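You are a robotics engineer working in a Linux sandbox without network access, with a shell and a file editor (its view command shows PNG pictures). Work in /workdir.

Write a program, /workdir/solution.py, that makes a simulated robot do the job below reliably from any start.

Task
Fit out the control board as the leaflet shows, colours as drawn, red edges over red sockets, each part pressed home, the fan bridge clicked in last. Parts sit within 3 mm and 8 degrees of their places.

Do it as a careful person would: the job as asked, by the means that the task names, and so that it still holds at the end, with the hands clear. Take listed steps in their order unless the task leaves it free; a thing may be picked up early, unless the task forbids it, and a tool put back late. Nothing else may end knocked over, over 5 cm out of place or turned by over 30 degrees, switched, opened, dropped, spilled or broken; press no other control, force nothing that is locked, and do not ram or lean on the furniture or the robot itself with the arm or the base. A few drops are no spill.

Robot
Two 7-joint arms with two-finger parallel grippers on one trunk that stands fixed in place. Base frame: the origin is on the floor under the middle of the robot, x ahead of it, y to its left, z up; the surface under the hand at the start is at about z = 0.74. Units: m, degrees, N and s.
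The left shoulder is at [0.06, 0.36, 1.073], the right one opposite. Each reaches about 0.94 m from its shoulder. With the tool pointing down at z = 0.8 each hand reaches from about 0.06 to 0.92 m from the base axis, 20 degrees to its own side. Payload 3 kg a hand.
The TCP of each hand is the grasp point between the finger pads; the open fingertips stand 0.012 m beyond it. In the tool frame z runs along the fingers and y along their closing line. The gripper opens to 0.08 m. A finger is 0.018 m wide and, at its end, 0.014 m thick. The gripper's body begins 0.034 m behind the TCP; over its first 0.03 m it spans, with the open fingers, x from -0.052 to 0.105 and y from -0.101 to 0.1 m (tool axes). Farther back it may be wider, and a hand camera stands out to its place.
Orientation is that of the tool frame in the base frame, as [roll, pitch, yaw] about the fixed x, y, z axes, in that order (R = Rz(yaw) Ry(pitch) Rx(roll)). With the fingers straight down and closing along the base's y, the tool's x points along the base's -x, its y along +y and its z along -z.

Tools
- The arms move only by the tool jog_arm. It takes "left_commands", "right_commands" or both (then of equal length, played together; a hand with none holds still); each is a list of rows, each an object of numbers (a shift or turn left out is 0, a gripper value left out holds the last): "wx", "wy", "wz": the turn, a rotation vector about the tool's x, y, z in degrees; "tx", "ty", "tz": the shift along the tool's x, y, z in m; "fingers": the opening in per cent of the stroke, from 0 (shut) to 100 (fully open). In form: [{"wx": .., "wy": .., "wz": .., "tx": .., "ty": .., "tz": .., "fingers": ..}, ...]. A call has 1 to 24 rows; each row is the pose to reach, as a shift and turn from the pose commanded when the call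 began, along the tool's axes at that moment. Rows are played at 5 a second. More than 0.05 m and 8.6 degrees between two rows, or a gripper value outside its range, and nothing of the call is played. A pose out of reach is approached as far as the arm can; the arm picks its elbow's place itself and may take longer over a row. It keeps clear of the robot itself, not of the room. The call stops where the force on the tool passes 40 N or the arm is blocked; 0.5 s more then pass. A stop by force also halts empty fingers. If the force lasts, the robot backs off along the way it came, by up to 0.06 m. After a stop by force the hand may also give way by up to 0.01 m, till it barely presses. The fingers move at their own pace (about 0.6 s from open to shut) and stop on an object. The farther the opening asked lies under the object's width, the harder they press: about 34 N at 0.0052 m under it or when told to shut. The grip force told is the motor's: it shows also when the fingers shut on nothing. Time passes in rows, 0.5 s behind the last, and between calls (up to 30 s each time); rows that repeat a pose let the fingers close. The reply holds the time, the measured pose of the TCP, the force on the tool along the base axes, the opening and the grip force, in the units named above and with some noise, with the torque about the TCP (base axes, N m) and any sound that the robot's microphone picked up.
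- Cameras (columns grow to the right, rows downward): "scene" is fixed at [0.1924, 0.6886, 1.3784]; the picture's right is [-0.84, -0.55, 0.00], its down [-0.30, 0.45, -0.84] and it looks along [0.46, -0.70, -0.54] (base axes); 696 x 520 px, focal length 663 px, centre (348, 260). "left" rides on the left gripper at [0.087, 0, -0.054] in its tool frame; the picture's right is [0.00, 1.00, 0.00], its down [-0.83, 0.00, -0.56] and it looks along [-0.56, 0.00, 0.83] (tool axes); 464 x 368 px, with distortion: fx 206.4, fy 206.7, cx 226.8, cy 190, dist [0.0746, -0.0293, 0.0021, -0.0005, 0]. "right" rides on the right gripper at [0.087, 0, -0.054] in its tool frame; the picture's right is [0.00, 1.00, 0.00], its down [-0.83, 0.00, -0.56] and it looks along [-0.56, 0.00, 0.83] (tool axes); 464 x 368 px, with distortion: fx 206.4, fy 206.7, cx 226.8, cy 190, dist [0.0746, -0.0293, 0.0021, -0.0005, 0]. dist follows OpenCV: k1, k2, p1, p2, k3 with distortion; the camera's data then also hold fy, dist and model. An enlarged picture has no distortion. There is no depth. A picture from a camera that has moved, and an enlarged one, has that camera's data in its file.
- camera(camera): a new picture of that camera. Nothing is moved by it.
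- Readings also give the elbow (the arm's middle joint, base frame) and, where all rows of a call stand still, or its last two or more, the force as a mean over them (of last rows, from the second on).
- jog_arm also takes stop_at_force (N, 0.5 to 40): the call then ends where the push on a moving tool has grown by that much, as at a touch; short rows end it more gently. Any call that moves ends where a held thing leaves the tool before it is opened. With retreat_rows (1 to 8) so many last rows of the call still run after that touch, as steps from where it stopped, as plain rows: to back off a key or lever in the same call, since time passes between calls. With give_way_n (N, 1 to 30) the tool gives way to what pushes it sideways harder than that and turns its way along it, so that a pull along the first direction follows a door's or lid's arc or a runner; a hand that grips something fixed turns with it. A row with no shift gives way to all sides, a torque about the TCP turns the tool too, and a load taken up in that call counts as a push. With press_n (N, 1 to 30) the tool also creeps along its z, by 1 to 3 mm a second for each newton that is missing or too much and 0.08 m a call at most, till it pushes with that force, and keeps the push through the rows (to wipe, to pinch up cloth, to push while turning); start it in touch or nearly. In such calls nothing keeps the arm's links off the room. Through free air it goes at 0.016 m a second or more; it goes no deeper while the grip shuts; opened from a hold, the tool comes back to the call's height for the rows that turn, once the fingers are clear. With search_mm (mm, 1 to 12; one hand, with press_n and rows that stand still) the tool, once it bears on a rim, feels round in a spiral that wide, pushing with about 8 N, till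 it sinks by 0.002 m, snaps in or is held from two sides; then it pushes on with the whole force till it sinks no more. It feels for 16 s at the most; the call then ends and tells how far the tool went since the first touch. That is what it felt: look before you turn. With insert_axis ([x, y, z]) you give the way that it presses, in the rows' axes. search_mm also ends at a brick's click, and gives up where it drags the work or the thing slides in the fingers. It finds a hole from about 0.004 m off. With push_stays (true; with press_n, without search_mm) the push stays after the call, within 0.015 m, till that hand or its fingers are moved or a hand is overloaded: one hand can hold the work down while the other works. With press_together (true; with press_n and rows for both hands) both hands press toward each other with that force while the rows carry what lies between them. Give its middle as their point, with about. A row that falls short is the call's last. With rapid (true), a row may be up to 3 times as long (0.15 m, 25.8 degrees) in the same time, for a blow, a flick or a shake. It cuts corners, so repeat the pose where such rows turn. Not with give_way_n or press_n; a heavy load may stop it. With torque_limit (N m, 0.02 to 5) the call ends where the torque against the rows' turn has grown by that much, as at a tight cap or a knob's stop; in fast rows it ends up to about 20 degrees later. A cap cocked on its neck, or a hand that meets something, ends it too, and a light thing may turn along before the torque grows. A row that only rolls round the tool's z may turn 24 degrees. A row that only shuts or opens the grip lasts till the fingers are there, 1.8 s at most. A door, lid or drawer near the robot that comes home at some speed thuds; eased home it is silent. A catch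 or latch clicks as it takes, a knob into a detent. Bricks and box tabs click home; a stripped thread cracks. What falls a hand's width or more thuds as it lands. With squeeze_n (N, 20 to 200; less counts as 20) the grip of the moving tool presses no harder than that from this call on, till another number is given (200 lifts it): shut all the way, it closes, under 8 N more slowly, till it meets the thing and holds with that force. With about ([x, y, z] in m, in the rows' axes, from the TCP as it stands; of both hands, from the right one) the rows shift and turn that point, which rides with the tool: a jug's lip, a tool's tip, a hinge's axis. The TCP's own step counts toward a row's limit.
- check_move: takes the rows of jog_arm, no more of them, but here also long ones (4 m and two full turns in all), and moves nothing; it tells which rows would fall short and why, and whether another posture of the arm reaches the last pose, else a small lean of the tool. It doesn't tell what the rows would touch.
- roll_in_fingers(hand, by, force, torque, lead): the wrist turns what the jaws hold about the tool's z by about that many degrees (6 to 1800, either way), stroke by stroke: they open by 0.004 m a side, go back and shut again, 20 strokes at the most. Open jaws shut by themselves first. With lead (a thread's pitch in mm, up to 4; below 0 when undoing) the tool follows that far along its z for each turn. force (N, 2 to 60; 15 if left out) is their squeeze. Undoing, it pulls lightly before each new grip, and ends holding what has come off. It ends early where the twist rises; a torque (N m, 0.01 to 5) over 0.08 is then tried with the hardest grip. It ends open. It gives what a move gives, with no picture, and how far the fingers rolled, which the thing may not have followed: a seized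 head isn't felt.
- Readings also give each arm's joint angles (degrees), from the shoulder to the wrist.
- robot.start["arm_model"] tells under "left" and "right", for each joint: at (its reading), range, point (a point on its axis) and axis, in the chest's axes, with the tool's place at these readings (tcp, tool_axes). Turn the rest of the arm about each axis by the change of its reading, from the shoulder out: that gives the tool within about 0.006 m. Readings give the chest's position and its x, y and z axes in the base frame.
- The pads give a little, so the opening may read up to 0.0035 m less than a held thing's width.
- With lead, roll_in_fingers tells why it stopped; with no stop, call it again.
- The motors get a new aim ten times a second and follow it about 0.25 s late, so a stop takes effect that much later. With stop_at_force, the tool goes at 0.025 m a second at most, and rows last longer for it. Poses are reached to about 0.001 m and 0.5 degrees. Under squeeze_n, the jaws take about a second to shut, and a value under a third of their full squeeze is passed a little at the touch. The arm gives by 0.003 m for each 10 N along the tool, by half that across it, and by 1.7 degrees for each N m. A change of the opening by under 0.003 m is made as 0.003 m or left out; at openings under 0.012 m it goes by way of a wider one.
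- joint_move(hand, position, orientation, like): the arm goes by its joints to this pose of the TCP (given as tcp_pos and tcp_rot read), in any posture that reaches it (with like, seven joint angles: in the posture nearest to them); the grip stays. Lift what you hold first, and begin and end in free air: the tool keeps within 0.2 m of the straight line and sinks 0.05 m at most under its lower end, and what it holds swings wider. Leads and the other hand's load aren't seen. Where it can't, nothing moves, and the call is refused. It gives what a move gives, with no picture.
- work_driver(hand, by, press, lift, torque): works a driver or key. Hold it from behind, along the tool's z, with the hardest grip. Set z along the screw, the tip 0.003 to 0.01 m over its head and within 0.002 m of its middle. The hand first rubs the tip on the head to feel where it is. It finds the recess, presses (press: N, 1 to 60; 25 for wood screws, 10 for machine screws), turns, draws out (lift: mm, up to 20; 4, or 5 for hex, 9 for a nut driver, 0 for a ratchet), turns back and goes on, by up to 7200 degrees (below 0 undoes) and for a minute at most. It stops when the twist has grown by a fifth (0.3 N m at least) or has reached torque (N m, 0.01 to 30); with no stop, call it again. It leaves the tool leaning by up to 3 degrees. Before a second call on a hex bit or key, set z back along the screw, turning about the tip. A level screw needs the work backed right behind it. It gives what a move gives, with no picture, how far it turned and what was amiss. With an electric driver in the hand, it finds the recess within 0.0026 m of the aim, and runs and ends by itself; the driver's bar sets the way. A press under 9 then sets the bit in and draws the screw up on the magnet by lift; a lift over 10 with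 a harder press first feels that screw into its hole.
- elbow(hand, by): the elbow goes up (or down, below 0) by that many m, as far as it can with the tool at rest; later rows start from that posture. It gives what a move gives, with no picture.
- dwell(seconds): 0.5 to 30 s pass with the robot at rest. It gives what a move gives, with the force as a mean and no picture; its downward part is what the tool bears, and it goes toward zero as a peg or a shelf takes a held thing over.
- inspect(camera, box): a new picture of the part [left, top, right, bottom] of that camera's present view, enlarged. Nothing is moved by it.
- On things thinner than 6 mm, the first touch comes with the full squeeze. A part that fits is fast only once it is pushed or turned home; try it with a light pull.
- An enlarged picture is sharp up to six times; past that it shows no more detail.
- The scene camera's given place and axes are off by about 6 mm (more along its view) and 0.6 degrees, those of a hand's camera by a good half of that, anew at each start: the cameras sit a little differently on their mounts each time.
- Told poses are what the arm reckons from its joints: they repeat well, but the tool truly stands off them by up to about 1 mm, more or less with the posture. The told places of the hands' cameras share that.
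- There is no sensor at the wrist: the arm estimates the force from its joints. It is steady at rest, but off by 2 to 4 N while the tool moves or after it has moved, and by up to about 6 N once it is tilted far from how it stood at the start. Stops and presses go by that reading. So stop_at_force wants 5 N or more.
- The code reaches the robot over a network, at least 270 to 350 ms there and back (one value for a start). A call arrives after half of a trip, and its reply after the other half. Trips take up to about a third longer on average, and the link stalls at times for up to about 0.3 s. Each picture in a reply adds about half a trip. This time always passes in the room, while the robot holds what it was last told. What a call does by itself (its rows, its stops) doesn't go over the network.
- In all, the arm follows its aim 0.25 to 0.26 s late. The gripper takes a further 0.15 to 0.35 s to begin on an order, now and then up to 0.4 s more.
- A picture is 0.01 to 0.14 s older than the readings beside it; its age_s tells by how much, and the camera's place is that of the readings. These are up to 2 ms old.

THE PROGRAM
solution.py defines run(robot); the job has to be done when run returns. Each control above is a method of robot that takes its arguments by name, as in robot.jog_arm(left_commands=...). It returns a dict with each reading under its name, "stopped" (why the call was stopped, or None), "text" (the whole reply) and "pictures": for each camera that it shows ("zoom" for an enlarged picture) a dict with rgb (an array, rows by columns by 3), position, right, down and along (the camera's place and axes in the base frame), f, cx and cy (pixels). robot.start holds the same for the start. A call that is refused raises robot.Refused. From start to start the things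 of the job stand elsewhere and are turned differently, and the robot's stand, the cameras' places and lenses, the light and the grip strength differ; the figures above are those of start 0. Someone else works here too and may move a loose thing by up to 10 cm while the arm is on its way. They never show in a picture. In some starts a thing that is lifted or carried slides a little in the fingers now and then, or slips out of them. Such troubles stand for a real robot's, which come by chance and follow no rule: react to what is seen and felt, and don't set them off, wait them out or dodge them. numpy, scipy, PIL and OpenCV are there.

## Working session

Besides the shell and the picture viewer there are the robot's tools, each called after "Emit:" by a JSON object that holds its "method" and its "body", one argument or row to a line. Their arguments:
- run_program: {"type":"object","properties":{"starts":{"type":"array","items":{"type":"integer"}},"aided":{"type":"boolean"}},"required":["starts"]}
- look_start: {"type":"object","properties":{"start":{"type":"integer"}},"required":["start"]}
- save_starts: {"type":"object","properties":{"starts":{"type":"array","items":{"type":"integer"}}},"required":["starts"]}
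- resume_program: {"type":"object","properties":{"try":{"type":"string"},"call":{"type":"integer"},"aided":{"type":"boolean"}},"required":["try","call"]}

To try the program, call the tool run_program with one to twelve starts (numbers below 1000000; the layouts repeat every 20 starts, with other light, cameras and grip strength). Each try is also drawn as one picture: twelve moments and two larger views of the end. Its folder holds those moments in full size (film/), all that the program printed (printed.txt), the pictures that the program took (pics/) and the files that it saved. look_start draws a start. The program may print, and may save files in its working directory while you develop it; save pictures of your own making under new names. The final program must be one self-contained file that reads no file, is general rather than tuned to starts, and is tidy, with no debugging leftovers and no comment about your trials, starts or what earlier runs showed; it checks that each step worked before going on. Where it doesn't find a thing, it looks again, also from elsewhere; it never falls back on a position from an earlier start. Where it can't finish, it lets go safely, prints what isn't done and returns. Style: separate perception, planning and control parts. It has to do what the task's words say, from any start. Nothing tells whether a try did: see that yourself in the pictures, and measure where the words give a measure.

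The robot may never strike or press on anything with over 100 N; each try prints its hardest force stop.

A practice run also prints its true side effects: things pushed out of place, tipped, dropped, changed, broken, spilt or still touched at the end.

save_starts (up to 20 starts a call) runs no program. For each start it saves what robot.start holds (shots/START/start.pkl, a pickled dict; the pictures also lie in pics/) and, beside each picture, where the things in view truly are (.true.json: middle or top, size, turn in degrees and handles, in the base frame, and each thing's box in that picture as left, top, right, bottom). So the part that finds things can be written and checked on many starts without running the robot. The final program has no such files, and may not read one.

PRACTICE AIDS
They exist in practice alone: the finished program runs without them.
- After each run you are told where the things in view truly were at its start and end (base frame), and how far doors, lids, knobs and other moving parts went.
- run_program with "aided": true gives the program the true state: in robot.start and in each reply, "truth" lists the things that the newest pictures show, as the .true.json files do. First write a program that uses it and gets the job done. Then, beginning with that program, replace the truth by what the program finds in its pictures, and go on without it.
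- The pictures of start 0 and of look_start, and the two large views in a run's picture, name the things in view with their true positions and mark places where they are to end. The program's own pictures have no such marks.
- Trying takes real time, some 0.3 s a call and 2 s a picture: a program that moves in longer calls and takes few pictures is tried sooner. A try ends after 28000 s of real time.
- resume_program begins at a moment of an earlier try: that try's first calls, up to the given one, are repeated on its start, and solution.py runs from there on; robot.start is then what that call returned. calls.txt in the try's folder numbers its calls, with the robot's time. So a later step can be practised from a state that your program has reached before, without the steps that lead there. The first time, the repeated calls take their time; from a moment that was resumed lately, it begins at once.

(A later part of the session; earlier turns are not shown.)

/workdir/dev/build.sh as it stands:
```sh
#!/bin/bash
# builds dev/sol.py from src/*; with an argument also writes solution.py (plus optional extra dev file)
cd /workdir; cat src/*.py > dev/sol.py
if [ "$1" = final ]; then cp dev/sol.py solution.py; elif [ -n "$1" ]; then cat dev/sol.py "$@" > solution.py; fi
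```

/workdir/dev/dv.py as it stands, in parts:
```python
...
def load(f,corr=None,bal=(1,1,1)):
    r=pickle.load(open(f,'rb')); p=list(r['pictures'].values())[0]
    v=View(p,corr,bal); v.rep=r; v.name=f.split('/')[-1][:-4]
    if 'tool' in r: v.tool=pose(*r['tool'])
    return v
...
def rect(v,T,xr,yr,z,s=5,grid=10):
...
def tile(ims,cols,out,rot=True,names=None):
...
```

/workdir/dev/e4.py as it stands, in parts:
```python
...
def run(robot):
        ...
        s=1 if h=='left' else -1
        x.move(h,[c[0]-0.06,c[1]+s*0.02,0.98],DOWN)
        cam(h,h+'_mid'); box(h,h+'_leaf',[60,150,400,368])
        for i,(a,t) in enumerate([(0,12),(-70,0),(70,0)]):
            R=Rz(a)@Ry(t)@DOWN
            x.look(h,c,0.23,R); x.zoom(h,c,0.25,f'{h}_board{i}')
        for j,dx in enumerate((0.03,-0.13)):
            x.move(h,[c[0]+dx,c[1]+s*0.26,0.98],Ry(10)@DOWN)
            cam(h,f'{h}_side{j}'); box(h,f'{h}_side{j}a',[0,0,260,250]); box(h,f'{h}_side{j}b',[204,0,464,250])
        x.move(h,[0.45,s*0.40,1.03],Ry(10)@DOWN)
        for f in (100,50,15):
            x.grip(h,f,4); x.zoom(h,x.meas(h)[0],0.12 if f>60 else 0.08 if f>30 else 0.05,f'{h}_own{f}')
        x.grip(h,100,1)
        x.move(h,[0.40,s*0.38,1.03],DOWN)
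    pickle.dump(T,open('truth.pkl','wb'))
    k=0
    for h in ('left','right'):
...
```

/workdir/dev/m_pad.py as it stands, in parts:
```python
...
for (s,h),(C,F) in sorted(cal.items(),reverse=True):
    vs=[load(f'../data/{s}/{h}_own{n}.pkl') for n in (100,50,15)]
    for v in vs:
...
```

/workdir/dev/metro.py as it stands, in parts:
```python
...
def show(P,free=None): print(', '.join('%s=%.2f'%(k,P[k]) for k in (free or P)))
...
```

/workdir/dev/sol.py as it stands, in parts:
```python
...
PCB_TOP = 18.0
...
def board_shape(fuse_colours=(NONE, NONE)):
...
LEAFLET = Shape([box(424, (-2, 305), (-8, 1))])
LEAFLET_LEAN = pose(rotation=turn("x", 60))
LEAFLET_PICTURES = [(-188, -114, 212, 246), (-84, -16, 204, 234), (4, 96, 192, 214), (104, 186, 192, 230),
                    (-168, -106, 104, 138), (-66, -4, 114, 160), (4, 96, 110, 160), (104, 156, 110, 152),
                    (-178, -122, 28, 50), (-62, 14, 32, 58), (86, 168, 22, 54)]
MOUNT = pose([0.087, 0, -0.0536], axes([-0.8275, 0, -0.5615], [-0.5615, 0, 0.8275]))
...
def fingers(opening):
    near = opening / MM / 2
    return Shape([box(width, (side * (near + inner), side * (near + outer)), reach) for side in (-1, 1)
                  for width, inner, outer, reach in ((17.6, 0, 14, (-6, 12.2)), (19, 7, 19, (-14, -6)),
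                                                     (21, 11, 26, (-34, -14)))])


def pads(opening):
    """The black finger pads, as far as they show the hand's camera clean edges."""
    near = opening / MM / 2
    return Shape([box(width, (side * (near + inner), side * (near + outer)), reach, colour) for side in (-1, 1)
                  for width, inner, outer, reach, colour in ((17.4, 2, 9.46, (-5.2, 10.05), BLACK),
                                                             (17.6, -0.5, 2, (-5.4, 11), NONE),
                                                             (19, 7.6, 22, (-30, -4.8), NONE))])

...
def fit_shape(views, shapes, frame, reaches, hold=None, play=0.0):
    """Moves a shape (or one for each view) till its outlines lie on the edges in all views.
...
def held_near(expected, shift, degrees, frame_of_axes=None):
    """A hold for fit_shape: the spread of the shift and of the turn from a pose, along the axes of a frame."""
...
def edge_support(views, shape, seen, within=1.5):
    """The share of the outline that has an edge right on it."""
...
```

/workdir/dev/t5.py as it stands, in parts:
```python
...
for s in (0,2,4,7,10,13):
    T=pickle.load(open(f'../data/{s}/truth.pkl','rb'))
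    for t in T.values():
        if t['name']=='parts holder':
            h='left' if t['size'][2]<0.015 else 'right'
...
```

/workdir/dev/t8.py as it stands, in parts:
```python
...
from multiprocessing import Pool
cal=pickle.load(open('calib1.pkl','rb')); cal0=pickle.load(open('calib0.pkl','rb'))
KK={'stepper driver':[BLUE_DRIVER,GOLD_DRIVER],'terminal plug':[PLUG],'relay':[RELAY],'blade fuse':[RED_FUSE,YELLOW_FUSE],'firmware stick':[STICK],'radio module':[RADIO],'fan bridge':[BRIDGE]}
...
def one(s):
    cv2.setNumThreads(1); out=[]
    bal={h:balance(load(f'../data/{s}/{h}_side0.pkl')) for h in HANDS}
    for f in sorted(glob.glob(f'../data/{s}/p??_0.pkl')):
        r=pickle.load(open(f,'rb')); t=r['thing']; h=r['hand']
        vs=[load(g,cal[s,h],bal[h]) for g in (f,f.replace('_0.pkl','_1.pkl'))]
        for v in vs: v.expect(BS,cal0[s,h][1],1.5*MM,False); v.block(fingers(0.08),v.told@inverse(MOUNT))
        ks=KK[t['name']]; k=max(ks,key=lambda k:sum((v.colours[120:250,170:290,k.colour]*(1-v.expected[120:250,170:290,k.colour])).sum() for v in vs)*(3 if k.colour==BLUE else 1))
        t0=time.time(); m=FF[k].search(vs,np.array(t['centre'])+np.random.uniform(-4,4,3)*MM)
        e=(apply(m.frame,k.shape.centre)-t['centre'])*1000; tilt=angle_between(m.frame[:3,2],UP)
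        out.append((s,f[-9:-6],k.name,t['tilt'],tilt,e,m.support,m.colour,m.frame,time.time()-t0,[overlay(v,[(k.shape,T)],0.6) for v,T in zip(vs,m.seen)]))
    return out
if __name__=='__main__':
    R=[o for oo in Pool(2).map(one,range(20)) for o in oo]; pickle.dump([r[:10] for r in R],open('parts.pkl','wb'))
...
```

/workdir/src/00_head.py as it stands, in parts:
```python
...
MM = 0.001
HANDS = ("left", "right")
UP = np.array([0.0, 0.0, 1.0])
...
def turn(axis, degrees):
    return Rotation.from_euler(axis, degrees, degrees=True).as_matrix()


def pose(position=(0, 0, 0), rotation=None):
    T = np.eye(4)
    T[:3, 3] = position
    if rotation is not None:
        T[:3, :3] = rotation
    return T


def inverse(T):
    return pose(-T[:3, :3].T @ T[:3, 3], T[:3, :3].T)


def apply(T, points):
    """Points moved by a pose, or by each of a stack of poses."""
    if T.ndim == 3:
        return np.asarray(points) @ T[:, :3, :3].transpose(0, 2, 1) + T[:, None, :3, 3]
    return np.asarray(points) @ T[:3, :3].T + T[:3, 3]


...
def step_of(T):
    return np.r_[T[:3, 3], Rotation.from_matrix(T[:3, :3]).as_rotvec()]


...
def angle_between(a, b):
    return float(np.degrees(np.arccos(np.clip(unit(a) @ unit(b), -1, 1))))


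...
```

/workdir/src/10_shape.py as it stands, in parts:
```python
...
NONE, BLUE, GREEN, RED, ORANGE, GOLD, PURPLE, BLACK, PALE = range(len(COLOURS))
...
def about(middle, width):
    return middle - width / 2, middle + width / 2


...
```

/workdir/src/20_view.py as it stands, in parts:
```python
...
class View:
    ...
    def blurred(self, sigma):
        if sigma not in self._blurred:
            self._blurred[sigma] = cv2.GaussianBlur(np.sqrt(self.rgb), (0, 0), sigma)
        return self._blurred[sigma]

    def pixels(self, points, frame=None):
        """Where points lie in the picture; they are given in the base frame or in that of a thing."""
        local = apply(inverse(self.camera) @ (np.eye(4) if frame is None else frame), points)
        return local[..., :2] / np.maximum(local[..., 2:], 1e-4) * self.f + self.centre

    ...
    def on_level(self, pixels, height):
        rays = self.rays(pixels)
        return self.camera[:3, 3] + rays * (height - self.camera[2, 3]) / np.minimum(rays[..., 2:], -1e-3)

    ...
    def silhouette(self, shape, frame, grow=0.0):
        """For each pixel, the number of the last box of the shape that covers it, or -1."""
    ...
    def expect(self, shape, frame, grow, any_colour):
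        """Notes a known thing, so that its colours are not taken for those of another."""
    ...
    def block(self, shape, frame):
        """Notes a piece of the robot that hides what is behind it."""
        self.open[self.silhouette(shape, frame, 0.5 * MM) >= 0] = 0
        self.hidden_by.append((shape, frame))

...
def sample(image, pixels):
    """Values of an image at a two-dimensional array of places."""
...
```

View /workdir/v/a.png

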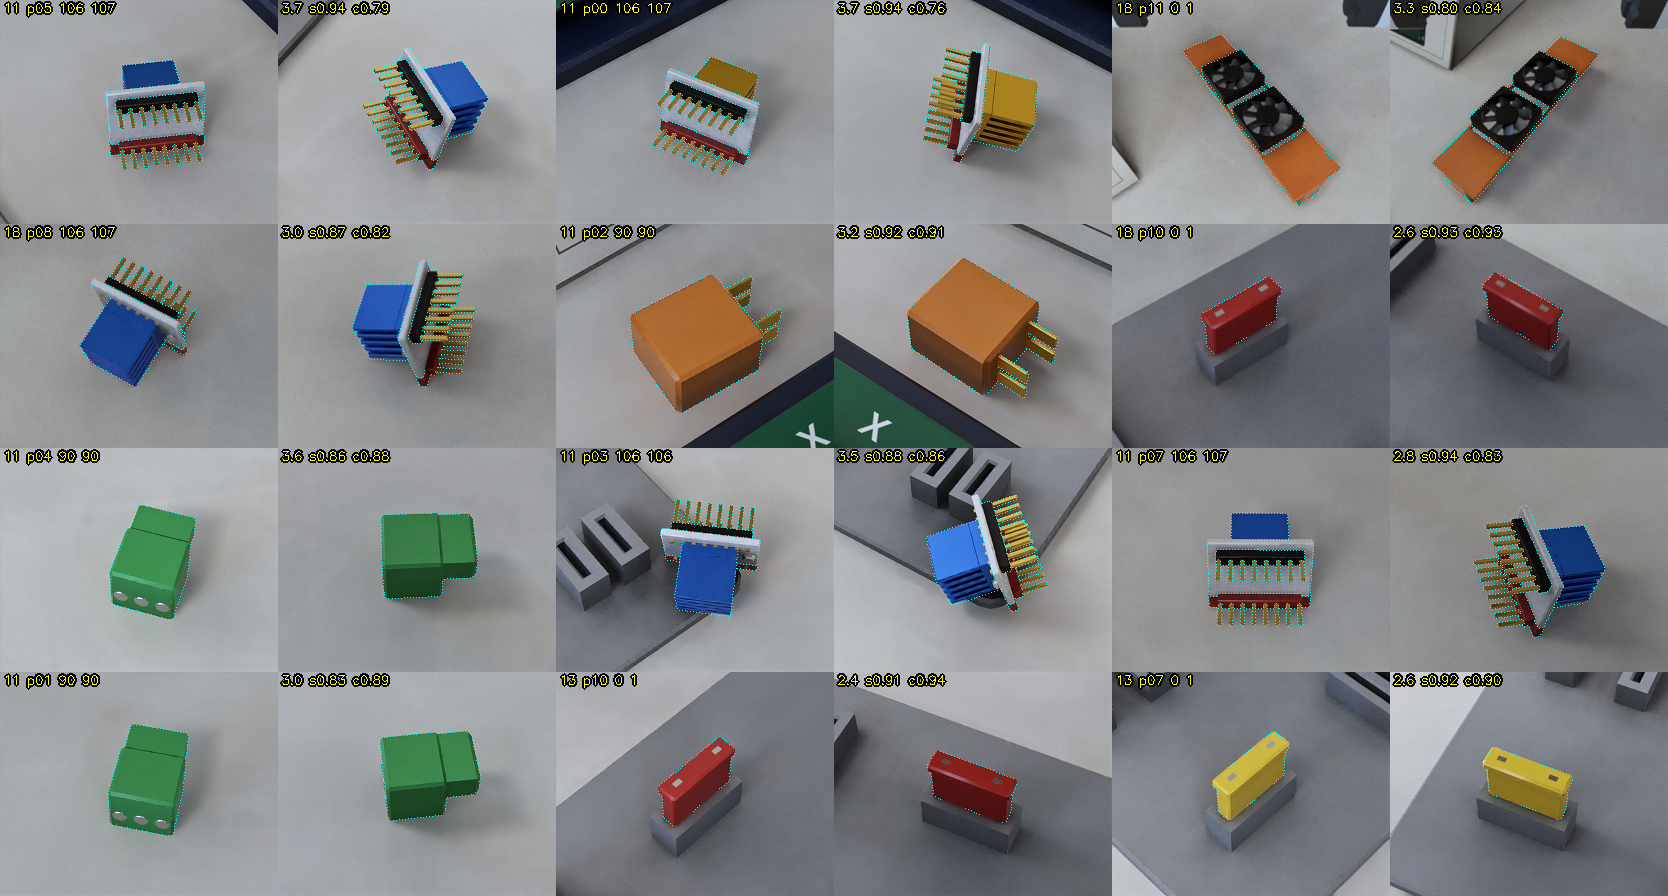

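```bash
cd /workdir
cat > src/26_layout.py <<'E'


# ======================================================================================
# Perception: the cameras, the board, the leaflet, the holders and loose things
# ======================================================================================

def lattice(x, y, z, step):
    """Points over a level rectangle; all in mm."""
    ticks = [np.linspace(low, high, int((high - low) / step) + 2) for low, high in (x, y)]
    return np.stack(np.meshgrid(*ticks, [z]), -1).reshape(-1, 3) * MM


def across_rim(width, depth, z, apart):
    """Pairs of points just inside and just outside the rim of a level rectangle; all in mm."""
    half = np.array([width, depth, 0]) * MM / 2
    points = lattice(about(0, width), about(0, depth), z, 12)
    outward = np.sign(points) * np.isclose(np.abs(points), half) * [1, 1, 0]
    rim = np.abs(outward).sum(1) == 1
    return [np.concatenate([points[rim] + sign * outward[rim] * gap * MM for gap in apart]) for sign in (-1, 1)]


def contrast(views, images, pairs, frames, most=1.0):
    """For each pose, by how much the images are higher at the first point of each pair than at the second."""
    total = np.zeros(len(frames))
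    for view, image in zip(views, images):
        image = np.where(view.open > 0, image, np.nan).astype(np.float32)
        image = cv2.copyMakeBorder(image, 1, 1, 1, 1, cv2.BORDER_CONSTANT, value=np.nan)
        inner, outer = (sample(image, view.pixels(apply(frames, points)) + 1) for points in pairs)
        total += np.nan_to_num(np.clip((inner - outer) / most, -1, 1)).mean(1)
    return total / len(views)


def best_place(rate, around, spans, steps, levels=3):
    """The pose that rates highest when shifted along x, y, z and turned about z (degrees), and its rating."""
    spans, steps = np.array(spans, float), np.array(steps, float)
    for _ in range(levels):
        ticks = [np.arange(-round(span / step), round(span / step) + 1) * step for span, step in zip(spans, steps)]
        moves = np.stack(np.meshgrid(*ticks), -1).reshape(-1, 4)
        frames = np.tile(around, (len(moves), 1, 1))
        frames[:, :3, 3] += moves[:, :3]
        frames[:, :3, :3] = turn("z", moves[:, 3:]) @ around[:3, :3]
        ratings = np.concatenate([rate(frames[n:n + 4000]) for n in range(0, len(frames), 4000)])
        around, spans, steps = frames[ratings.argmax()], np.minimum(spans, steps), steps / 3
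    return around, ratings.max()


def white_balance(view):
    """The gains that make the plain surfaces in a picture grey."""
    rgb = view.rgb.reshape(-1, 3)
    plain = np.median(rgb[(rgb.min(1) > 0.68 * rgb.max(1)) & (rgb.max(1) > 0.25)], 0)
    return plain.mean() / plain


def calibrate_camera(views, openings):
    """How a hand's camera sits off its given place, from pictures of its own pads; None if they do not show."""
    tool = views[0].told @ inverse(MOUNT)
    darkness = [-np.log(view.blurred(1.0).mean(2) + 0.05) for view in views]
    rims = [[], []]
    for y in (3, 5, 7):
        for (x, z), (dx, dz) in (((-8.7, -5.2), (-1, -1)), ((8.7, 10.05), (1, 1))):
            for gap in (0.7, 2):
                rims[0].append((x - dx * gap, y, z - dz * gap))
                rims[1].append((x + dx * gap, y, z + dz * gap))
    for z, gap in itertools.product((-2, 2, 6), (0.7, 2)):
        rims[0] += [(8.7, 9.46 - gap, z), (8.7, gap, z)]
        rims[1] += [(8.7, 9.46 + gap, z), (8.7, -gap, z)]

    def rate(frames):
        total = 0
        for view, dark, opening in zip(views, darkness, openings):
            pairs = [np.array(rim) * MM + [0, opening / 2, 0] for rim in rims]
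            pairs = [np.concatenate([points, points * [1, -1, 1]]) for points in pairs]
            total += contrast([view], [dark], pairs, inverse(MOUNT)[None] @ np.eye(4) if False else views[0].told @ frames @ inverse(MOUNT), 0.25)
        return total

    rough, _ = best_place(rate, np.eye(4), (0.012, 0.012, 0.03, 0), (0.0015, 0.0015, 0.003, 1), 2)
    shapes = [pads(opening) for opening in openings]
    start = views[0].told @ rough @ inverse(MOUNT)
    frame, seen = fit_shape(views, shapes, start, (6, 4, 3, 2, 2), held_near(start, 0.005, (0.3, 0.02, 0.3), tool))
    if min(edge_support([view], shape, [frame]) for view, shape in zip(views, shapes)) < 0.45:
        return None
    return inverse(MOUNT) @ inverse(frame) @ views[0].told


def find_board(views):
    """The rough pose of the board, and how clearly it shows."""
    pairs = across_rim(200, 140, PCB_TOP, (4, 12))
    pairs[0] = np.concatenate([pairs[0], lattice((-85, 85), (-55, 55), PCB_TOP, 25)])
    pairs[1] = np.resize(pairs[1], pairs[0].shape)
    green = [view.colours[..., GREEN] for view in views]
    around = pose([0.6, 0, TABLE], turn("z", -90))
    return best_place(lambda frames: contrast(views, green, pairs, frames), around,
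                      (0.3, 0.36, 0, 30), (0.015, 0.015, 1, 10))


def find_leaflet(views, board):
    """The pose of the leaflet's card behind the board, and how clearly it shows."""
    inner, outer = [], []
    for left, right, low, high in LEAFLET_PICTURES:
        points = lattice((left, right), (low, high), 0, 22)
        inner.append(points)
        outer.append(points * [1, 0, 0] + [0, (88 * (high // 88 + (high % 88 > 12)) + 4) * MM, 0])
    pairs = [apply(LEAFLET_LEAN, np.concatenate(points)) for points in (inner, outer)]
    tints = [cv2.GaussianBlur(view.rgb[..., 1] / (view.rgb.mean(2) + 0.02), (0, 0), 1.5) for view in views]
    foot, clear = best_place(lambda frames: contrast(views, tints, pairs, frames, 0.12), board @ pose([0, 0.17, 0]),
                             (0.12, 0.24, 0, 30), (0.012, 0.015, 1, 5))
    return foot @ LEAFLET_LEAN, clear


def find_holder(views, around, span, degrees):
    """The pose of a grey holder, and how clearly it shows."""
    pairs = across_rim(160, 110, 4, (2.5, 7))
    darkness = [np.where(view.expected.any(2) | (view.colours[..., NONE] < 0.5), np.nan,
                         -np.log(view.blurred(1.0).mean(2) + 0.02)) for view in views]
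    return best_place(lambda frames: contrast(views, darkness, pairs, frames, 0.08), around,
                      (span, span, 0, degrees), (0.008, 0.008, 1, 6))


@dataclass
class Sighting:
    """A patch of colour on the table that nothing known accounts for; areas by colour, in square metres."""
    point: np.ndarray
    areas: np.ndarray


def sightings(view, level):
    fresh = view.colours * (1 - view.expected) * view.open[..., None]
    fresh[..., [NONE, BLACK, PALE]] = 0
    vivid = cv2.morphologyEx((fresh.max(2) > 0.5).astype(np.uint8), cv2.MORPH_CLOSE, np.ones((3, 3), np.uint8))
    count, labels, stats, centres = cv2.connectedComponentsWithStats(vivid)
    found = []
    for n in range(1, count):
        point = view.on_level(centres[n], level)
        pixel = apply(inverse(view.camera), point)[2] / view.f
        steep = angle_between(view.camera[:3, 3] - point, UP) < 62
        if steep and stats[n, 4] * pixel ** 2 > 25e-6 and stats[n, 2:4].max() * pixel < 0.22:
            found.append(Sighting(point, fresh[labels == n].sum(0) * pixel ** 2))
    return found
E
python - <<'E'
s=open('/workdir/src/26_layout.py').read()
s=s.replace("inverse(MOUNT)[None] @ np.eye(4) if False else views[0].told @ frames @ inverse(MOUNT)","view.told @ frames @ inverse(MOUNT)")
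open('/workdir/src/26_layout.py','w').write(s)
s=open('/workdir/src/00_head.py').read()
s=s.replace('HANDS = (','TABLE = 0.74\nHANDS = (')
open('/workdir/src/00_head.py','w').write(s)
E
cd dev; ./build.sh; cat > t9.py <<'E'
from dv import *
from multiprocessing import Pool
cal=pickle.load(open('calib1.pkl','rb')); cal0=pickle.load(open('calib0.pkl','rb'))
BS=board_shape()
def yaw(T): return np.degrees(np.arctan2(T[1,0],T[0,0]))
def one(s):
    cv2.setNumThreads(1); o=f'{s:2d} '; C={}; bal={}
    tr={}
    for t in pickle.load(open(f'../data/{s}/truth.pkl','rb')).values(): tr.setdefault(t['name'],[]).append(t)
    t0=time.time()
    for h in HANDS:
        bal[h]=white_balance(load(f'../data/{s}/{h}_side0.pkl'))
        vs=[load(f'../data/{s}/{h}_own{n}.pkl',None,bal[h]) for n in (100,50,15)]
        C[h]=calibrate_camera(vs,[v.rep['width'] for v in vs])
        if C[h] is None: o+=' NOCAL'; C[h]=cal[s,h]; continue
        d=step_of(MOUNT@C[h]@inverse(MOUNT@cal[s,h])); o+=' cal %s %s'%((d[:3]*1000).round(1),np.degrees(d[3:]).round(1))
    def L(h,n):
        v=load(f'../data/{s}/{n}.pkl',C[h],bal[h]); v.block(fingers(0.08),v.told@inverse(MOUNT)); return v
    B,q=find_board([L('right','first')]); T=cal0[s,'right'][1]
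    o+=' | board %s %.1f q%.2f'%(((B-T)[:2,3]*1000).round(),yaw(B)-yaw(T),q)
    v=L('right','right_board0'); B,_=fit_shape([v],BS,B,(20,12,8,5,3,2)); o+=' %s s%.2f'%(((B-T)[:3,3]*1000).round(1),edge_support([v],BS,[B]))
    B=pose([*B[:2,3],TABLE],turn('z',yaw(B)))
    vs=[L('right','first'),L('right','right_mid')]
    for v in vs: v.open[v.silhouette(BS,B)>=0]=0
    F,q=find_leaflet(vs,B); t=tr['leaflet'][0]; E=inverse(pose([*t['centre'][:2],0.74],turn('z',t['yaw'])))@F
    o+=' | leaf %s %.1f q%.2f'%((E[:2,3]*1000+[0,97.5]).round(),yaw(E),q)
    ims=[]
    for h,k in (('left',1),('right',-1)):
        vs=[L(h,f'{h}_side{j}') for j in (0,1)]
        for v in vs: v.expect(BS,B,2*MM,False); v.expect(LEAFLET,F,10*MM,True)
        H,q=find_holder(vs,B@pose([-k*0.25,-0.02,0]),0.14,42); t=[t for t in tr['parts holder'] if (t['size'][2]<0.015)==(h=='left')][0]
        o+=' | hold %s %.1f q%.2f'%(((H[:2,3]-t['centre'][:2])*1000).round(),yaw(H)-t['yaw'],q)
    return o+' t%.0f'%(time.time()-t0)
if __name__=='__main__':
    for o in Pool(2).map(one,range(20)): print(o)
E
time OMP_NUM_THREADS=1 OPENBLAS_NUM_THREADS=1 python t9.py
```

```text
 0  cal [-0.1  0.   0. ] [-0.1 -0.3 -0.1] cal [-0.1  0.  -0. ] [-0.1  0.  -0.4] | board [-8. -2.] 0.9 q0.72 [-0.2  0.2  1.6] s0.92 | leaf [127. -29.] -15.1 q0.21 | hold [-1.  0.] 0.6 q0.91 | hold [-3. -1.] -0.1 q0.98 t2
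 1  cal [-0.1  0.1  0. ] [ 0.1 -0.2  0.1] cal [-0.1  0.   0. ] [-0.1 -0.3 -0.2] | board [-1. -2.] 0.4 q0.75 [0.6 0.3 0.5] s0.90 | leaf [  8. -27.] 6.8 q0.17 | hold [-3. -2.] 0.7 q1.00 | hold [ 1. -0.] 0.3 q0.80 t2
 2  cal [-0.1  0.  -0. ] [-0.1  0.4 -0.2] cal [-0.   0.  -0.1] [-0.1 -0.1 -0.3] | board [-4.  1.] 0.7 q0.71 [0.4 0.2 3.2] s0.94 | leaf [77. 32.] -3.5 q0.21 | hold [-5. -3.] -0.6 q1.00 | hold [-1. -3.] 0.0 q0.92 t2
 3  cal [-0.1 -0.  -0. ] [ 0.  -0.2  0.2] cal [-0.1  0.   0.1] [ 0.1 -0.3 -0.1] | board [-1. -1.] 0.4 q0.72 [ 0.5 -0.2  1. ] s0.92 | leaf [-21.   2.] -15.5 q0.20 | hold [-2. -2.] -0.7 q1.00 | hold [ 0. -2.] -0.1 q1.00 t2
 4  cal [-0.1 -0.  -0. ] [ 0.1 -0.   0.4] cal [-0.1  0.  -0. ] [-0.3 -0.3 -0.6] | board [ 2. -0.] 0.9 q0.83 [ 0.8  0.6 -0.4] s0.93 | leaf [ -1. -25.] 3.9 q0.21 | hold [-4. -2.] -1.3 q1.00 | hold [0. 1.] 0.7 q0.82 t2
 5  cal [-0.1  0.1  0. ] [ 0.1 -0.5  0.5] cal [-0.  -0.  -0.1] [-0.1 -0.7 -0.1] | board [ 2. -1.] 0.3 q0.74 [2.2 0.4 0.3] s0.88 | leaf [-21.   5.] -14.1 q0.24 | hold [-1. -3.] -0.7 q1.00 | hold [ 2. -1.] -0.4 q0.81 t2
 6  cal [-0.1  0.  -0. ] [-0.1 -0.3 -0.1] cal [-0.1  0.  -0. ] [-0.  -0.2 -0.2] | board [-1. -1.] 0.5 q0.72 [ 0.7 -0.   0.6] s0.86 | leaf [-1.  7.] -1.1 q0.21 | hold [1. 1.] 0.3 q1.00 | hold [ 1. -1.] -0.7 q1.00 t2
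 7  cal [-0.1  0.  -0. ] [-0.  -0.1  0.1] cal [-0.1  0.  -0. ] [-0.  -0.2 -0.1] | board [1. 0.] 1.2 q0.85 [1.2 0.2 0.3] s0.88 | leaf [ 10. -22.] 7.0 q0.19 | hold [-1. -1.] 0.7 q1.00 | hold [ 2. -1.] 0.0 q1.00 t2
 8  cal [-0.1  0.   0. ] [-0.1 -0.2 -0.1] cal [-0.1 -0.   0. ] [-0.1 -0.4 -0. ] | board [-0. -0.] 0.0 q0.76 [1.2 0.2 0.9] s0.88 | leaf [132. 156.] -7.5 q0.24 | hold [-3. -2.] 0.0 q1.00 | hold [ 2. -0.] 0.3 q0.76 t2
 9  cal [-0.1 -0.  -0. ] [ 0.  -0.2  0.1] cal [-0.1  0.   0. ] [0.  0.1 0. ] | board [-5. -2.] 1.2 q0.70 [-0.1 -0.4  1. ] s0.94 | leaf [-15.   3.] -1.6 q0.29 | hold [-0. -4.] -0.4 q0.90 | hold [-3. -2.] -0.7 q1.00 t2
10  cal [-0.1  0.  -0. ] [-0.1  0.2 -0.3] cal [-0.  0. -0.] [-0.2 -0.2 -0.4] | board [-1.  1.] 0.9 q0.79 [0.7 0.1 0.3] s0.89 | leaf [ -4. 160.] -0.0 q0.21 | hold [-1.  4.] 0.6 q0.98 | hold [2. 0.] -1.7 q0.81 t2
11  cal [ 0.  -0.2  0.2] [ 0.3 -0.3  0.3] cal [-0.1  0.1 -0. ] [-0.1 -0.  -0.2] | board [-2. -2.] 0.7 q0.72 [ 0.  -0.3 -1.1] s0.93 | leaf [ -1. -35.] 5.8 q0.21 | hold [-3.  1.] 0.9 q0.96 | hold [1. 1.] -0.1 q0.78 t2
12  cal [-0.2 -0.  -0. ] [ 0.1 -0.3  0.3] cal [-0.1  0.  -0. ] [-0.1 -0.  -0.2] | board [-3.  0.] 1.6 q0.72 [ 0.6 -0.   1. ] s0.92 | leaf [112.  -4.] -11.3 q0.28 | hold [-1. -1.] 1.0 q0.98 | hold [ 2. -1.] -0.0 q1.00 t2
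13  cal [-0.1 -0.  -0. ] [-0.1 -0.2 -0.1] cal [-0.1  0.  -0. ] [-0.1 -0.5 -0.1] | board [-0. -0.] 1.4 q0.75 [1.3 0.3 0.5] s0.94 | leaf [-1. -4.] -4.6 q0.24 | hold [ 1. -1.] -0.8 q1.00 | hold [ 5. -3.] -0.1 q0.80 t2
14  cal [-0.1 -0.   0. ] [-0.1 -0.1 -0. ] cal [-0.1  0.   0. ] [-0.1 -0.2 -0.2] | board [-7. -0.] 0.3 q0.70 [1.  0.5 1.2] s0.88 | leaf [111.   1.] -8.7 q0.33 | hold [-2.  2.] 0.5 q0.93 | hold [ 2. -2.] 1.9 q0.88 t2
15  cal [-0.  0. -0.] [-0.  -0.1 -0.1] cal [-0.  0. -0.] [0.1 0.  0.2] | board [-3. -1.] 1.1 q0.75 [ 0.2 -0.5  0.5] s0.93 | leaf [-17.  19.] -6.7 q0.28 | hold [-2. -2.] -0.2 q1.00 | hold [ 1. -0.] -0.5 q0.86 t2
16  cal [ 0.1  0.  -0.1] [ 0.3 -0.4  0.8] cal [-0.1  0.  -0. ] [-0.  -0.  -0.1] | board [-5. -0.] 0.3 q0.68 [-0.3  0.1  0.1] s0.90 | leaf [-22.   6.] -16.8 q0.21 | hold [-2. -5.] -0.8 q1.00 | hold [ 1. -3.] -0.1 q0.96 t2
17  cal [-0.1 -0.   0. ] [ 0.1 -0.6  0.4] cal [-0.1  0.  -0. ] [-0.2  0.1 -0.7] | board [-4. -1.] 2.4 q0.71 [-0.2  0.1 -0.4] s0.88 | leaf [ -0. -24.] 1.1 q0.20 | hold [ 1. -4.] 2.1 q0.98 | hold [-2. -3.] -0.6 q1.00 t2
18  cal [ 0.  -0.  -0.1] [ 0.  -0.3  0.1] cal [-0.2  0.   0. ] [-0.3 -0.3 -0.8] | board [-6. -1.] 1.4 q0.61 [ 0.4  0.3 -0.8] s0.85 | leaf [-23.   6.] -18.5 q0.22 | hold [-1. -5.] -0.1 q0.98 | hold [ 2. -4.] -0.1 q0.85 t2
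19  cal [-0.1 -0.  -0. ] [ 0.  -0.1 -0. ] cal [-0.1  0.   0. ] [-0.  -0.1 -0.1] | board [-6. -1.] 0.2 q0.71 [ 0.2  0.  -1. ] s0.92 | leaf [90.  4.] -10.9 q0.33 | hold [ 0. -0.] 0.7 q0.95 | hold [-2. -1.] 0.0 q1.00 t2
real	0m20.538s
user	0m35.993s
sys	0m0.836s
```

```bash
cd /workdir/dev && cat > t10.py <<'E'
from dv import *
cal=pickle.load(open('calib1.pkl','rb'))
v=load('../runs/007_start4/lf0.pkl'); v.camera=v.told@cal[4,v.rep['hand']]
F=pose([0.714,-0.104,0.74],turn('z',-90))@pose([0,-97.5*MM,0],turn('x',60.25))
im=rect(v,F,(-210,210),(0,272),0,1,10000).astype(np.float32).mean(2); im[:14,205:240]=im[:14,240:275].mean(); im[-12:,:20]=im[-12:,20:40].mean()
a=cv2.resize(im,(35,23),interpolation=cv2.INTER_AREA); w=cv2.dilate(cv2.GaussianBlur(a,(0,0),0.3),np.ones((9,9))); w=cv2.GaussianBlur(w,(0,0),3); d=a/w
for r in d: print('    "'+''.join('.' if x>0.84 else '+' if x>0.45 else '#' for x in r)+'",')
E
python t10.py
```

```text
    ".........+......+.......+++.....++.",
    "..++......................+........",
    ".+#####++.+++++...........+++++....",
    ".+######+.+++++++++..+....++++++++.",
    ".+######..++++++++++++++..++++++++.",
    "...+++#+.+++++++++++++++++++++++++.",
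    ".............+++.+++++++++++++++++.",
    "........++......+++...+++++......+.",
    ".......+++......++....+++++......+.",
    "............+++++++++++++++++......",
    "...+++.....+++++++++++++++++++++...",
    "...++++++..+++++++++++++++++++++...",
    "...++++++.++++++++++++++++++++++...",
    "..+++++++.++++++++++++++++++++++...",
    "..+++++++...++++++..++++++.++++....",
    ".+......+....+++...................",
    "............#####++.....########...",
    "...+#++....+#######+....#+####+#...",
    "..++++++...#########....########...",
    "..++++++...########+....########...",
    ".+++++++...++######+....########...",
    "....++++........+++.....########...",
    ".........+++++++++++++++++......+++",
```

```bash
cd /workdir && python - <<'E'
s=open('src/12_things.py').read()
a=s.index('LEAFLET_PICTURES'); b=s.index('MOUNT =')
s=s[:a]+'''LEAFLET_PRINT = ["..++......................+........",
                 ".+#####++.+++++...........+++++....",
                 ".+######+.+++++++++..+....++++++++.",
                 ".+######..++++++++++++++..++++++++.",
                 "...+++#+.+++++++++++++++++++++++++.",
                 ".............+++.+++++++++++++++++.",
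                 "........++......+++...+++++......+.",
                 ".......+++......++....+++++......+.",
                 "............+++++++++++++++++......",
                 "...+++.....+++++++++++++++++++++...",
                 "...++++++..+++++++++++++++++++++...",
                 "...++++++.++++++++++++++++++++++...",
                 "..+++++++.++++++++++++++++++++++...",
                 "..+++++++...++++++..++++++.++++....",
                 ".+......+....+++...................",
                 "............#####++.....########...",
                 "...+#++....+#######+....#+####+#...",
                 "..++++++...#########....########...",
                 "..++++++...########+....########...",
                 ".+++++++...++######+....########...",
                 "....++++........+++.....########..."]

'''+s[b:]
open('src/12_things.py','w').write(s)
s=open('src/26_layout.py').read()
a=s.index('def find_leaflet'); b=s.index('def find_holder')
s=s[:a]+'''def find_leaflet(views, board):
    """The pose of the leaflet's card behind the board, and how well its print agrees (0 to 1)."""
    ink = np.array([[".+#".index(mark) for mark in line] for line in LEAFLET_PRINT], float)
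    rows, columns = np.indices(ink.shape).reshape(2, -1)
    points = apply(LEAFLET_LEAN, np.column_stack([columns * 12 - 204, 254.3 - rows * 11.83, 0 * rows]) * MM)
    images = [masked(view, -view.blurred(view.f / 100).mean(2)) for view in views]

    def rate(frames):
        total = 0
        for view, image in zip(views, images):
            dark = sample(image, view.pixels(apply(frames, points)) + 1)
            shown = np.isfinite(dark)
            count = shown.sum(1, keepdims=True) + 1e-6
            a, b = (np.where(shown, v - np.where(shown, v, 0).sum(1, keepdims=True) / count, 0)
                    for v in (dark, ink.ravel()))
            total += (a * b).sum(1) / np.sqrt((a * a).sum(1) * (b * b).sum(1) + 1e-6) * np.sqrt(shown.mean(1))
        return total / len(views)

    foot, agreement = best_place(rate, board @ pose([0, 0.17, 0]), (0.12, 0.24, 0, 30), (0.012, 0.015, 1, 5))
    return foot @ LEAFLET_LEAN, agreement


'''+s[b:]
s=s.replace('''def contrast(views''','''def masked(view, image):
    """The image with no numbers where the view is blocked, and with a rim of the same."""
    return np.pad(np.where(view.open > 0, image, np.nan).astype(np.float32), 1, constant_values=np.nan)


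def contrast(views''')
s=s.replace('''        image = np.where(view.open > 0, image, np.nan).astype(np.float32)
        image = cv2.copyMakeBorder(image, 1, 1, 1, 1, cv2.BORDER_CONSTANT, value=np.nan)
        inner, outer = (sample(image, view''','''        inner, outer = (sample(masked(view, image), view''')
s=s.replace('''def calibrate_camera(views, openings):
    """How a hand's camera sits off its given place, from pictures of its own pads; None if they do not show."""
    tool = views[0].told @ inverse(MOUNT)
''','''def calibrate_camera(views, openings, levels):
    """How a hand's camera sits off its given place, or None if its pads do not show.

    The views show the hand's own pads at these openings; levels are pairs of a view and the board's pose in it.
    """
''')
s=s.replace('''    frame, seen = fit_shape(views, shapes, start, (6, 4, 3, 2, 2), held_near(start, 0.005, (0.3, 0.02, 0.3), tool))
''','''
    def correction(tool):
        return inverse(MOUNT) @ inverse(tool) @ views[0].told

    def level(tool):
        tilts = [(view.told @ correction(tool) @ inverse(view.camera) @ board)[:2, 2] for view, board in levels]
        return np.r_[np.degrees(np.ravel(tilts)) / 0.05, np.degrees(step_of(correction(tool))[3:]) / 0.5]

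    frame, _ = fit_shape(views, shapes, start, (6, 4, 3, 2, 2), level)
''')
s=s.replace("    return inverse(MOUNT) @ inverse(frame) @ views[0].told\n","    return correction(frame)\n")
open('src/26_layout.py','w').write(s)
s=open('dev/t9.py').read()
s=s.replace("C[h]=calibrate_camera(vs,[v.rep['width'] for v in vs])","""lv=[load(f'../data/{s}/{h}_board{n}.pkl',None,bal[h]) for n in (1,2)]
        B0=find_board(lv[:1])[0]; lv=[(v,fit_shape([v],BS,B0,(40,30,20,12,8,5,3,2))[0]) for v in lv]
        C[h]=calibrate_camera(vs,[v.rep['width'] for v in vs],lv)""")
s=s.replace("        o+=' | hold","        if q<0.7: o+=' | hold")
open('dev/t9.py','w').write(s)
E
cd dev; ./build.sh; time OMP_NUM_THREADS=1 OPENBLAS_NUM_THREADS=1 python t9.py
```

```text
 0  cal [-0.1  0.  -0. ] [ 0. -0. -0.] cal [-0.1  0.  -0. ] [ 0.  -0.3 -0.3] | board [-4. -2.] 0.9 q0.73 [ 0.6 -0.1  1.7] s0.92 | leaf [1. 4.] -0.1 q0.77 t3
 1  cal [-0.1  0.1  0. ] [ 0.  -0.1  0.1] cal [-0.1  0.   0. ] [-0.  -0.1 -0.1] | board [-1. -2.] 0.4 q0.75 [0.2 0.2 0.4] s0.90 | leaf [-3.  0.] 0.7 q0.72 t3
 2  cal [-0.1  0.   0. ] [-0.4 -0.6 -0.4] cal [-0.   0.  -0.1] [-0.2 -0.1 -0.4] | board [-4.  1.] 0.7 q0.72 [0.4 0.5 3.2] s0.94 | leaf [-0.  1.] 0.4 q0.75 t3
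 3  cal [-0.1 -0.  -0. ] [ 0.1 -0.1  0.2] cal [-0.1  0.   0.1] [ 0.1 -0.1 -0. ] | board [-2. -1.] 0.4 q0.72 [ 0.1 -0.2  0.9] s0.92 | leaf [0. 4.] 1.2 q0.70 t3
 4  cal [-0.1 -0.  -0. ] [0.2 0.  0.4] cal [-0.1  0.1 -0. ] [-0.4 -0.2 -0.8] | board [2. 2.] 0.9 q0.83 [ 0.8  1.1 -0.4] s0.93 | leaf [-4.  3.] -0.4 q0.79 t3
 5  cal [-0.2  0.1  0. ] [ 0.1 -0.1  0.6] cal [-0.1  0.  -0.1] [ 0.  -0.1 -0. ] | board [-1. -1.] 0.3 q0.74 [ 0.5 -0.1  0.1] s0.88 | leaf [0. 1.] -0.2 q0.75 t3
 6  cal [-0.1  0.  -0. ] [-0.1 -0.1 -0. ] cal [-0.1  0.  -0. ] [-0.  -0.1 -0.2] | board [-3. -1.] 1.6 q0.71 [ 0.5 -0.1  0.5] s0.86 | leaf [-2.  4.] -0.0 q0.75 t3
 7  cal [-0.1  0.  -0. ] [-0.  -0.1  0.1] cal [-0.1  0.  -0. ] [ 0.1 -0.1  0. ] | board [1. 0.] 1.2 q0.85 [ 0.9 -0.2  0.3] s0.88 | leaf [3. 4.] 0.3 q0.77 t3
 8  cal [-0.1  0.  -0. ] [-0.1 -0.  -0.1] cal [-0.1 -0.  -0. ] [-0.  -0.1  0. ] | board [-2. -0.] 1.1 q0.75 [ 0.5 -0.   0.8] s0.88 | leaf [-1. -1.] 0.2 q0.78 t3
 9  cal [ 0.  -0.  -0.1] [-0.1 -1.8  0. ] cal [-0.1  0.   0. ] [ 0.1 -0.1  0. ] | board [-4. -2.] 1.2 q0.70 [ 0.4 -0.5  1.1] s0.94 | leaf [1. 2.] 0.1 q0.69 t3
10  cal [-0.1  0.  -0. ] [-0.2  0.  -0.3] cal [-0.  0. -0.] [-0.2 -0.  -0.4] | board [-3.  1.] 0.9 q0.79 [0.2 0.  0.2] s0.89 | leaf [-2.  3.] -0.6 q0.79 t3
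11  cal [ 0.  -0.2  0.2] [ 0.2 -0.1  0.2] cal [-0.1  0.1 -0. ] [-0.1 -0.2 -0.2] | board [-2. -0.] 1.8 q0.72 [ 0.3 -0.2 -1.1] s0.93 | leaf [-2.  1.] -0.9 q0.78 t3
12  cal [-0.1 -0.  -0. ] [ 0.1 -0.1  0.3] cal [-0.1  0.  -0. ] [-0.1 -0.1 -0.2] | board [-3.  0.] 1.6 q0.72 [ 0.8 -0.1  1. ] s0.92 | leaf [2. 1.] 0.3 q0.75 t3
13  cal [-0.1 -0.  -0. ] [-0.2 -0.1 -0.3] cal [-0.1  0.  -0. ] [-0.  -0.1 -0.1] | board [-2. -0.] 0.3 q0.74 [0.3 0.1 0.4] s0.94 | leaf [1. 4.] 0.3 q0.77 t3
14  cal [-0.1 -0.   0. ] [-0.  -0.2  0. ] cal [-0.1  0.   0. ] [-0.1 -0.2 -0.2] | board [-7. -0.] 0.3 q0.70 [0.8 0.5 1.2] s0.88 | leaf [-0.  3.] -0.4 q0.72 t3
15  cal [-0.1 -0.  -0. ] [-0.2  0.  -0.3] cal [-0. -0. -0.] [-0.  -0.1 -0. ] | board [-2.  1.] 1.1 q0.75 [0.4 0.1 0.5] s0.93 | leaf [-2.  2.] 0.1 q0.73 t3
16  cal [ 0.1 -0.  -0.1] [ 0.3 -0.1  0.7] cal [-0.1  0.  -0. ] [ 0.  -0.1 -0. ] | board [-5. -2.] 0.3 q0.69 [-0.  -0.1  0.1] s0.90 | leaf [3. 3.] 0.9 q0.76 t3
17  cal [-0.1 -0.   0. ] [ 0.1 -0.1  0.4] cal [-0.1  0.  -0. ] [-0.2  0.  -0.7] | board [-4. -1.] 2.4 q0.71 [ 0.   0.1 -0.3] s0.88 | leaf [2. 2.] 0.5 q0.76 t3
18  cal [ 0.  -0.  -0.1] [-0.  -0.1  0. ] cal [-0.2  0.   0. ] [-0.2 -0.1 -0.7] | board [-6. -1.] 1.4 q0.60 [-0.1  0.2 -0.8] s0.85 | leaf [1. 2.] -0.2 q0.72 t3
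19  cal [-0.1 -0.  -0. ] [-0.  -0.1 -0. ] cal [-0.1  0.   0. ] [-0.1 -0.1 -0.1] | board [-4. -1.] 1.3 q0.72 [ 0.3  0.1 -1. ] s0.92 | leaf [-1.  0.] 1.4 q0.72 t3
real	0m36.259s
user	0m59.077s
sys	0m5.884s
```

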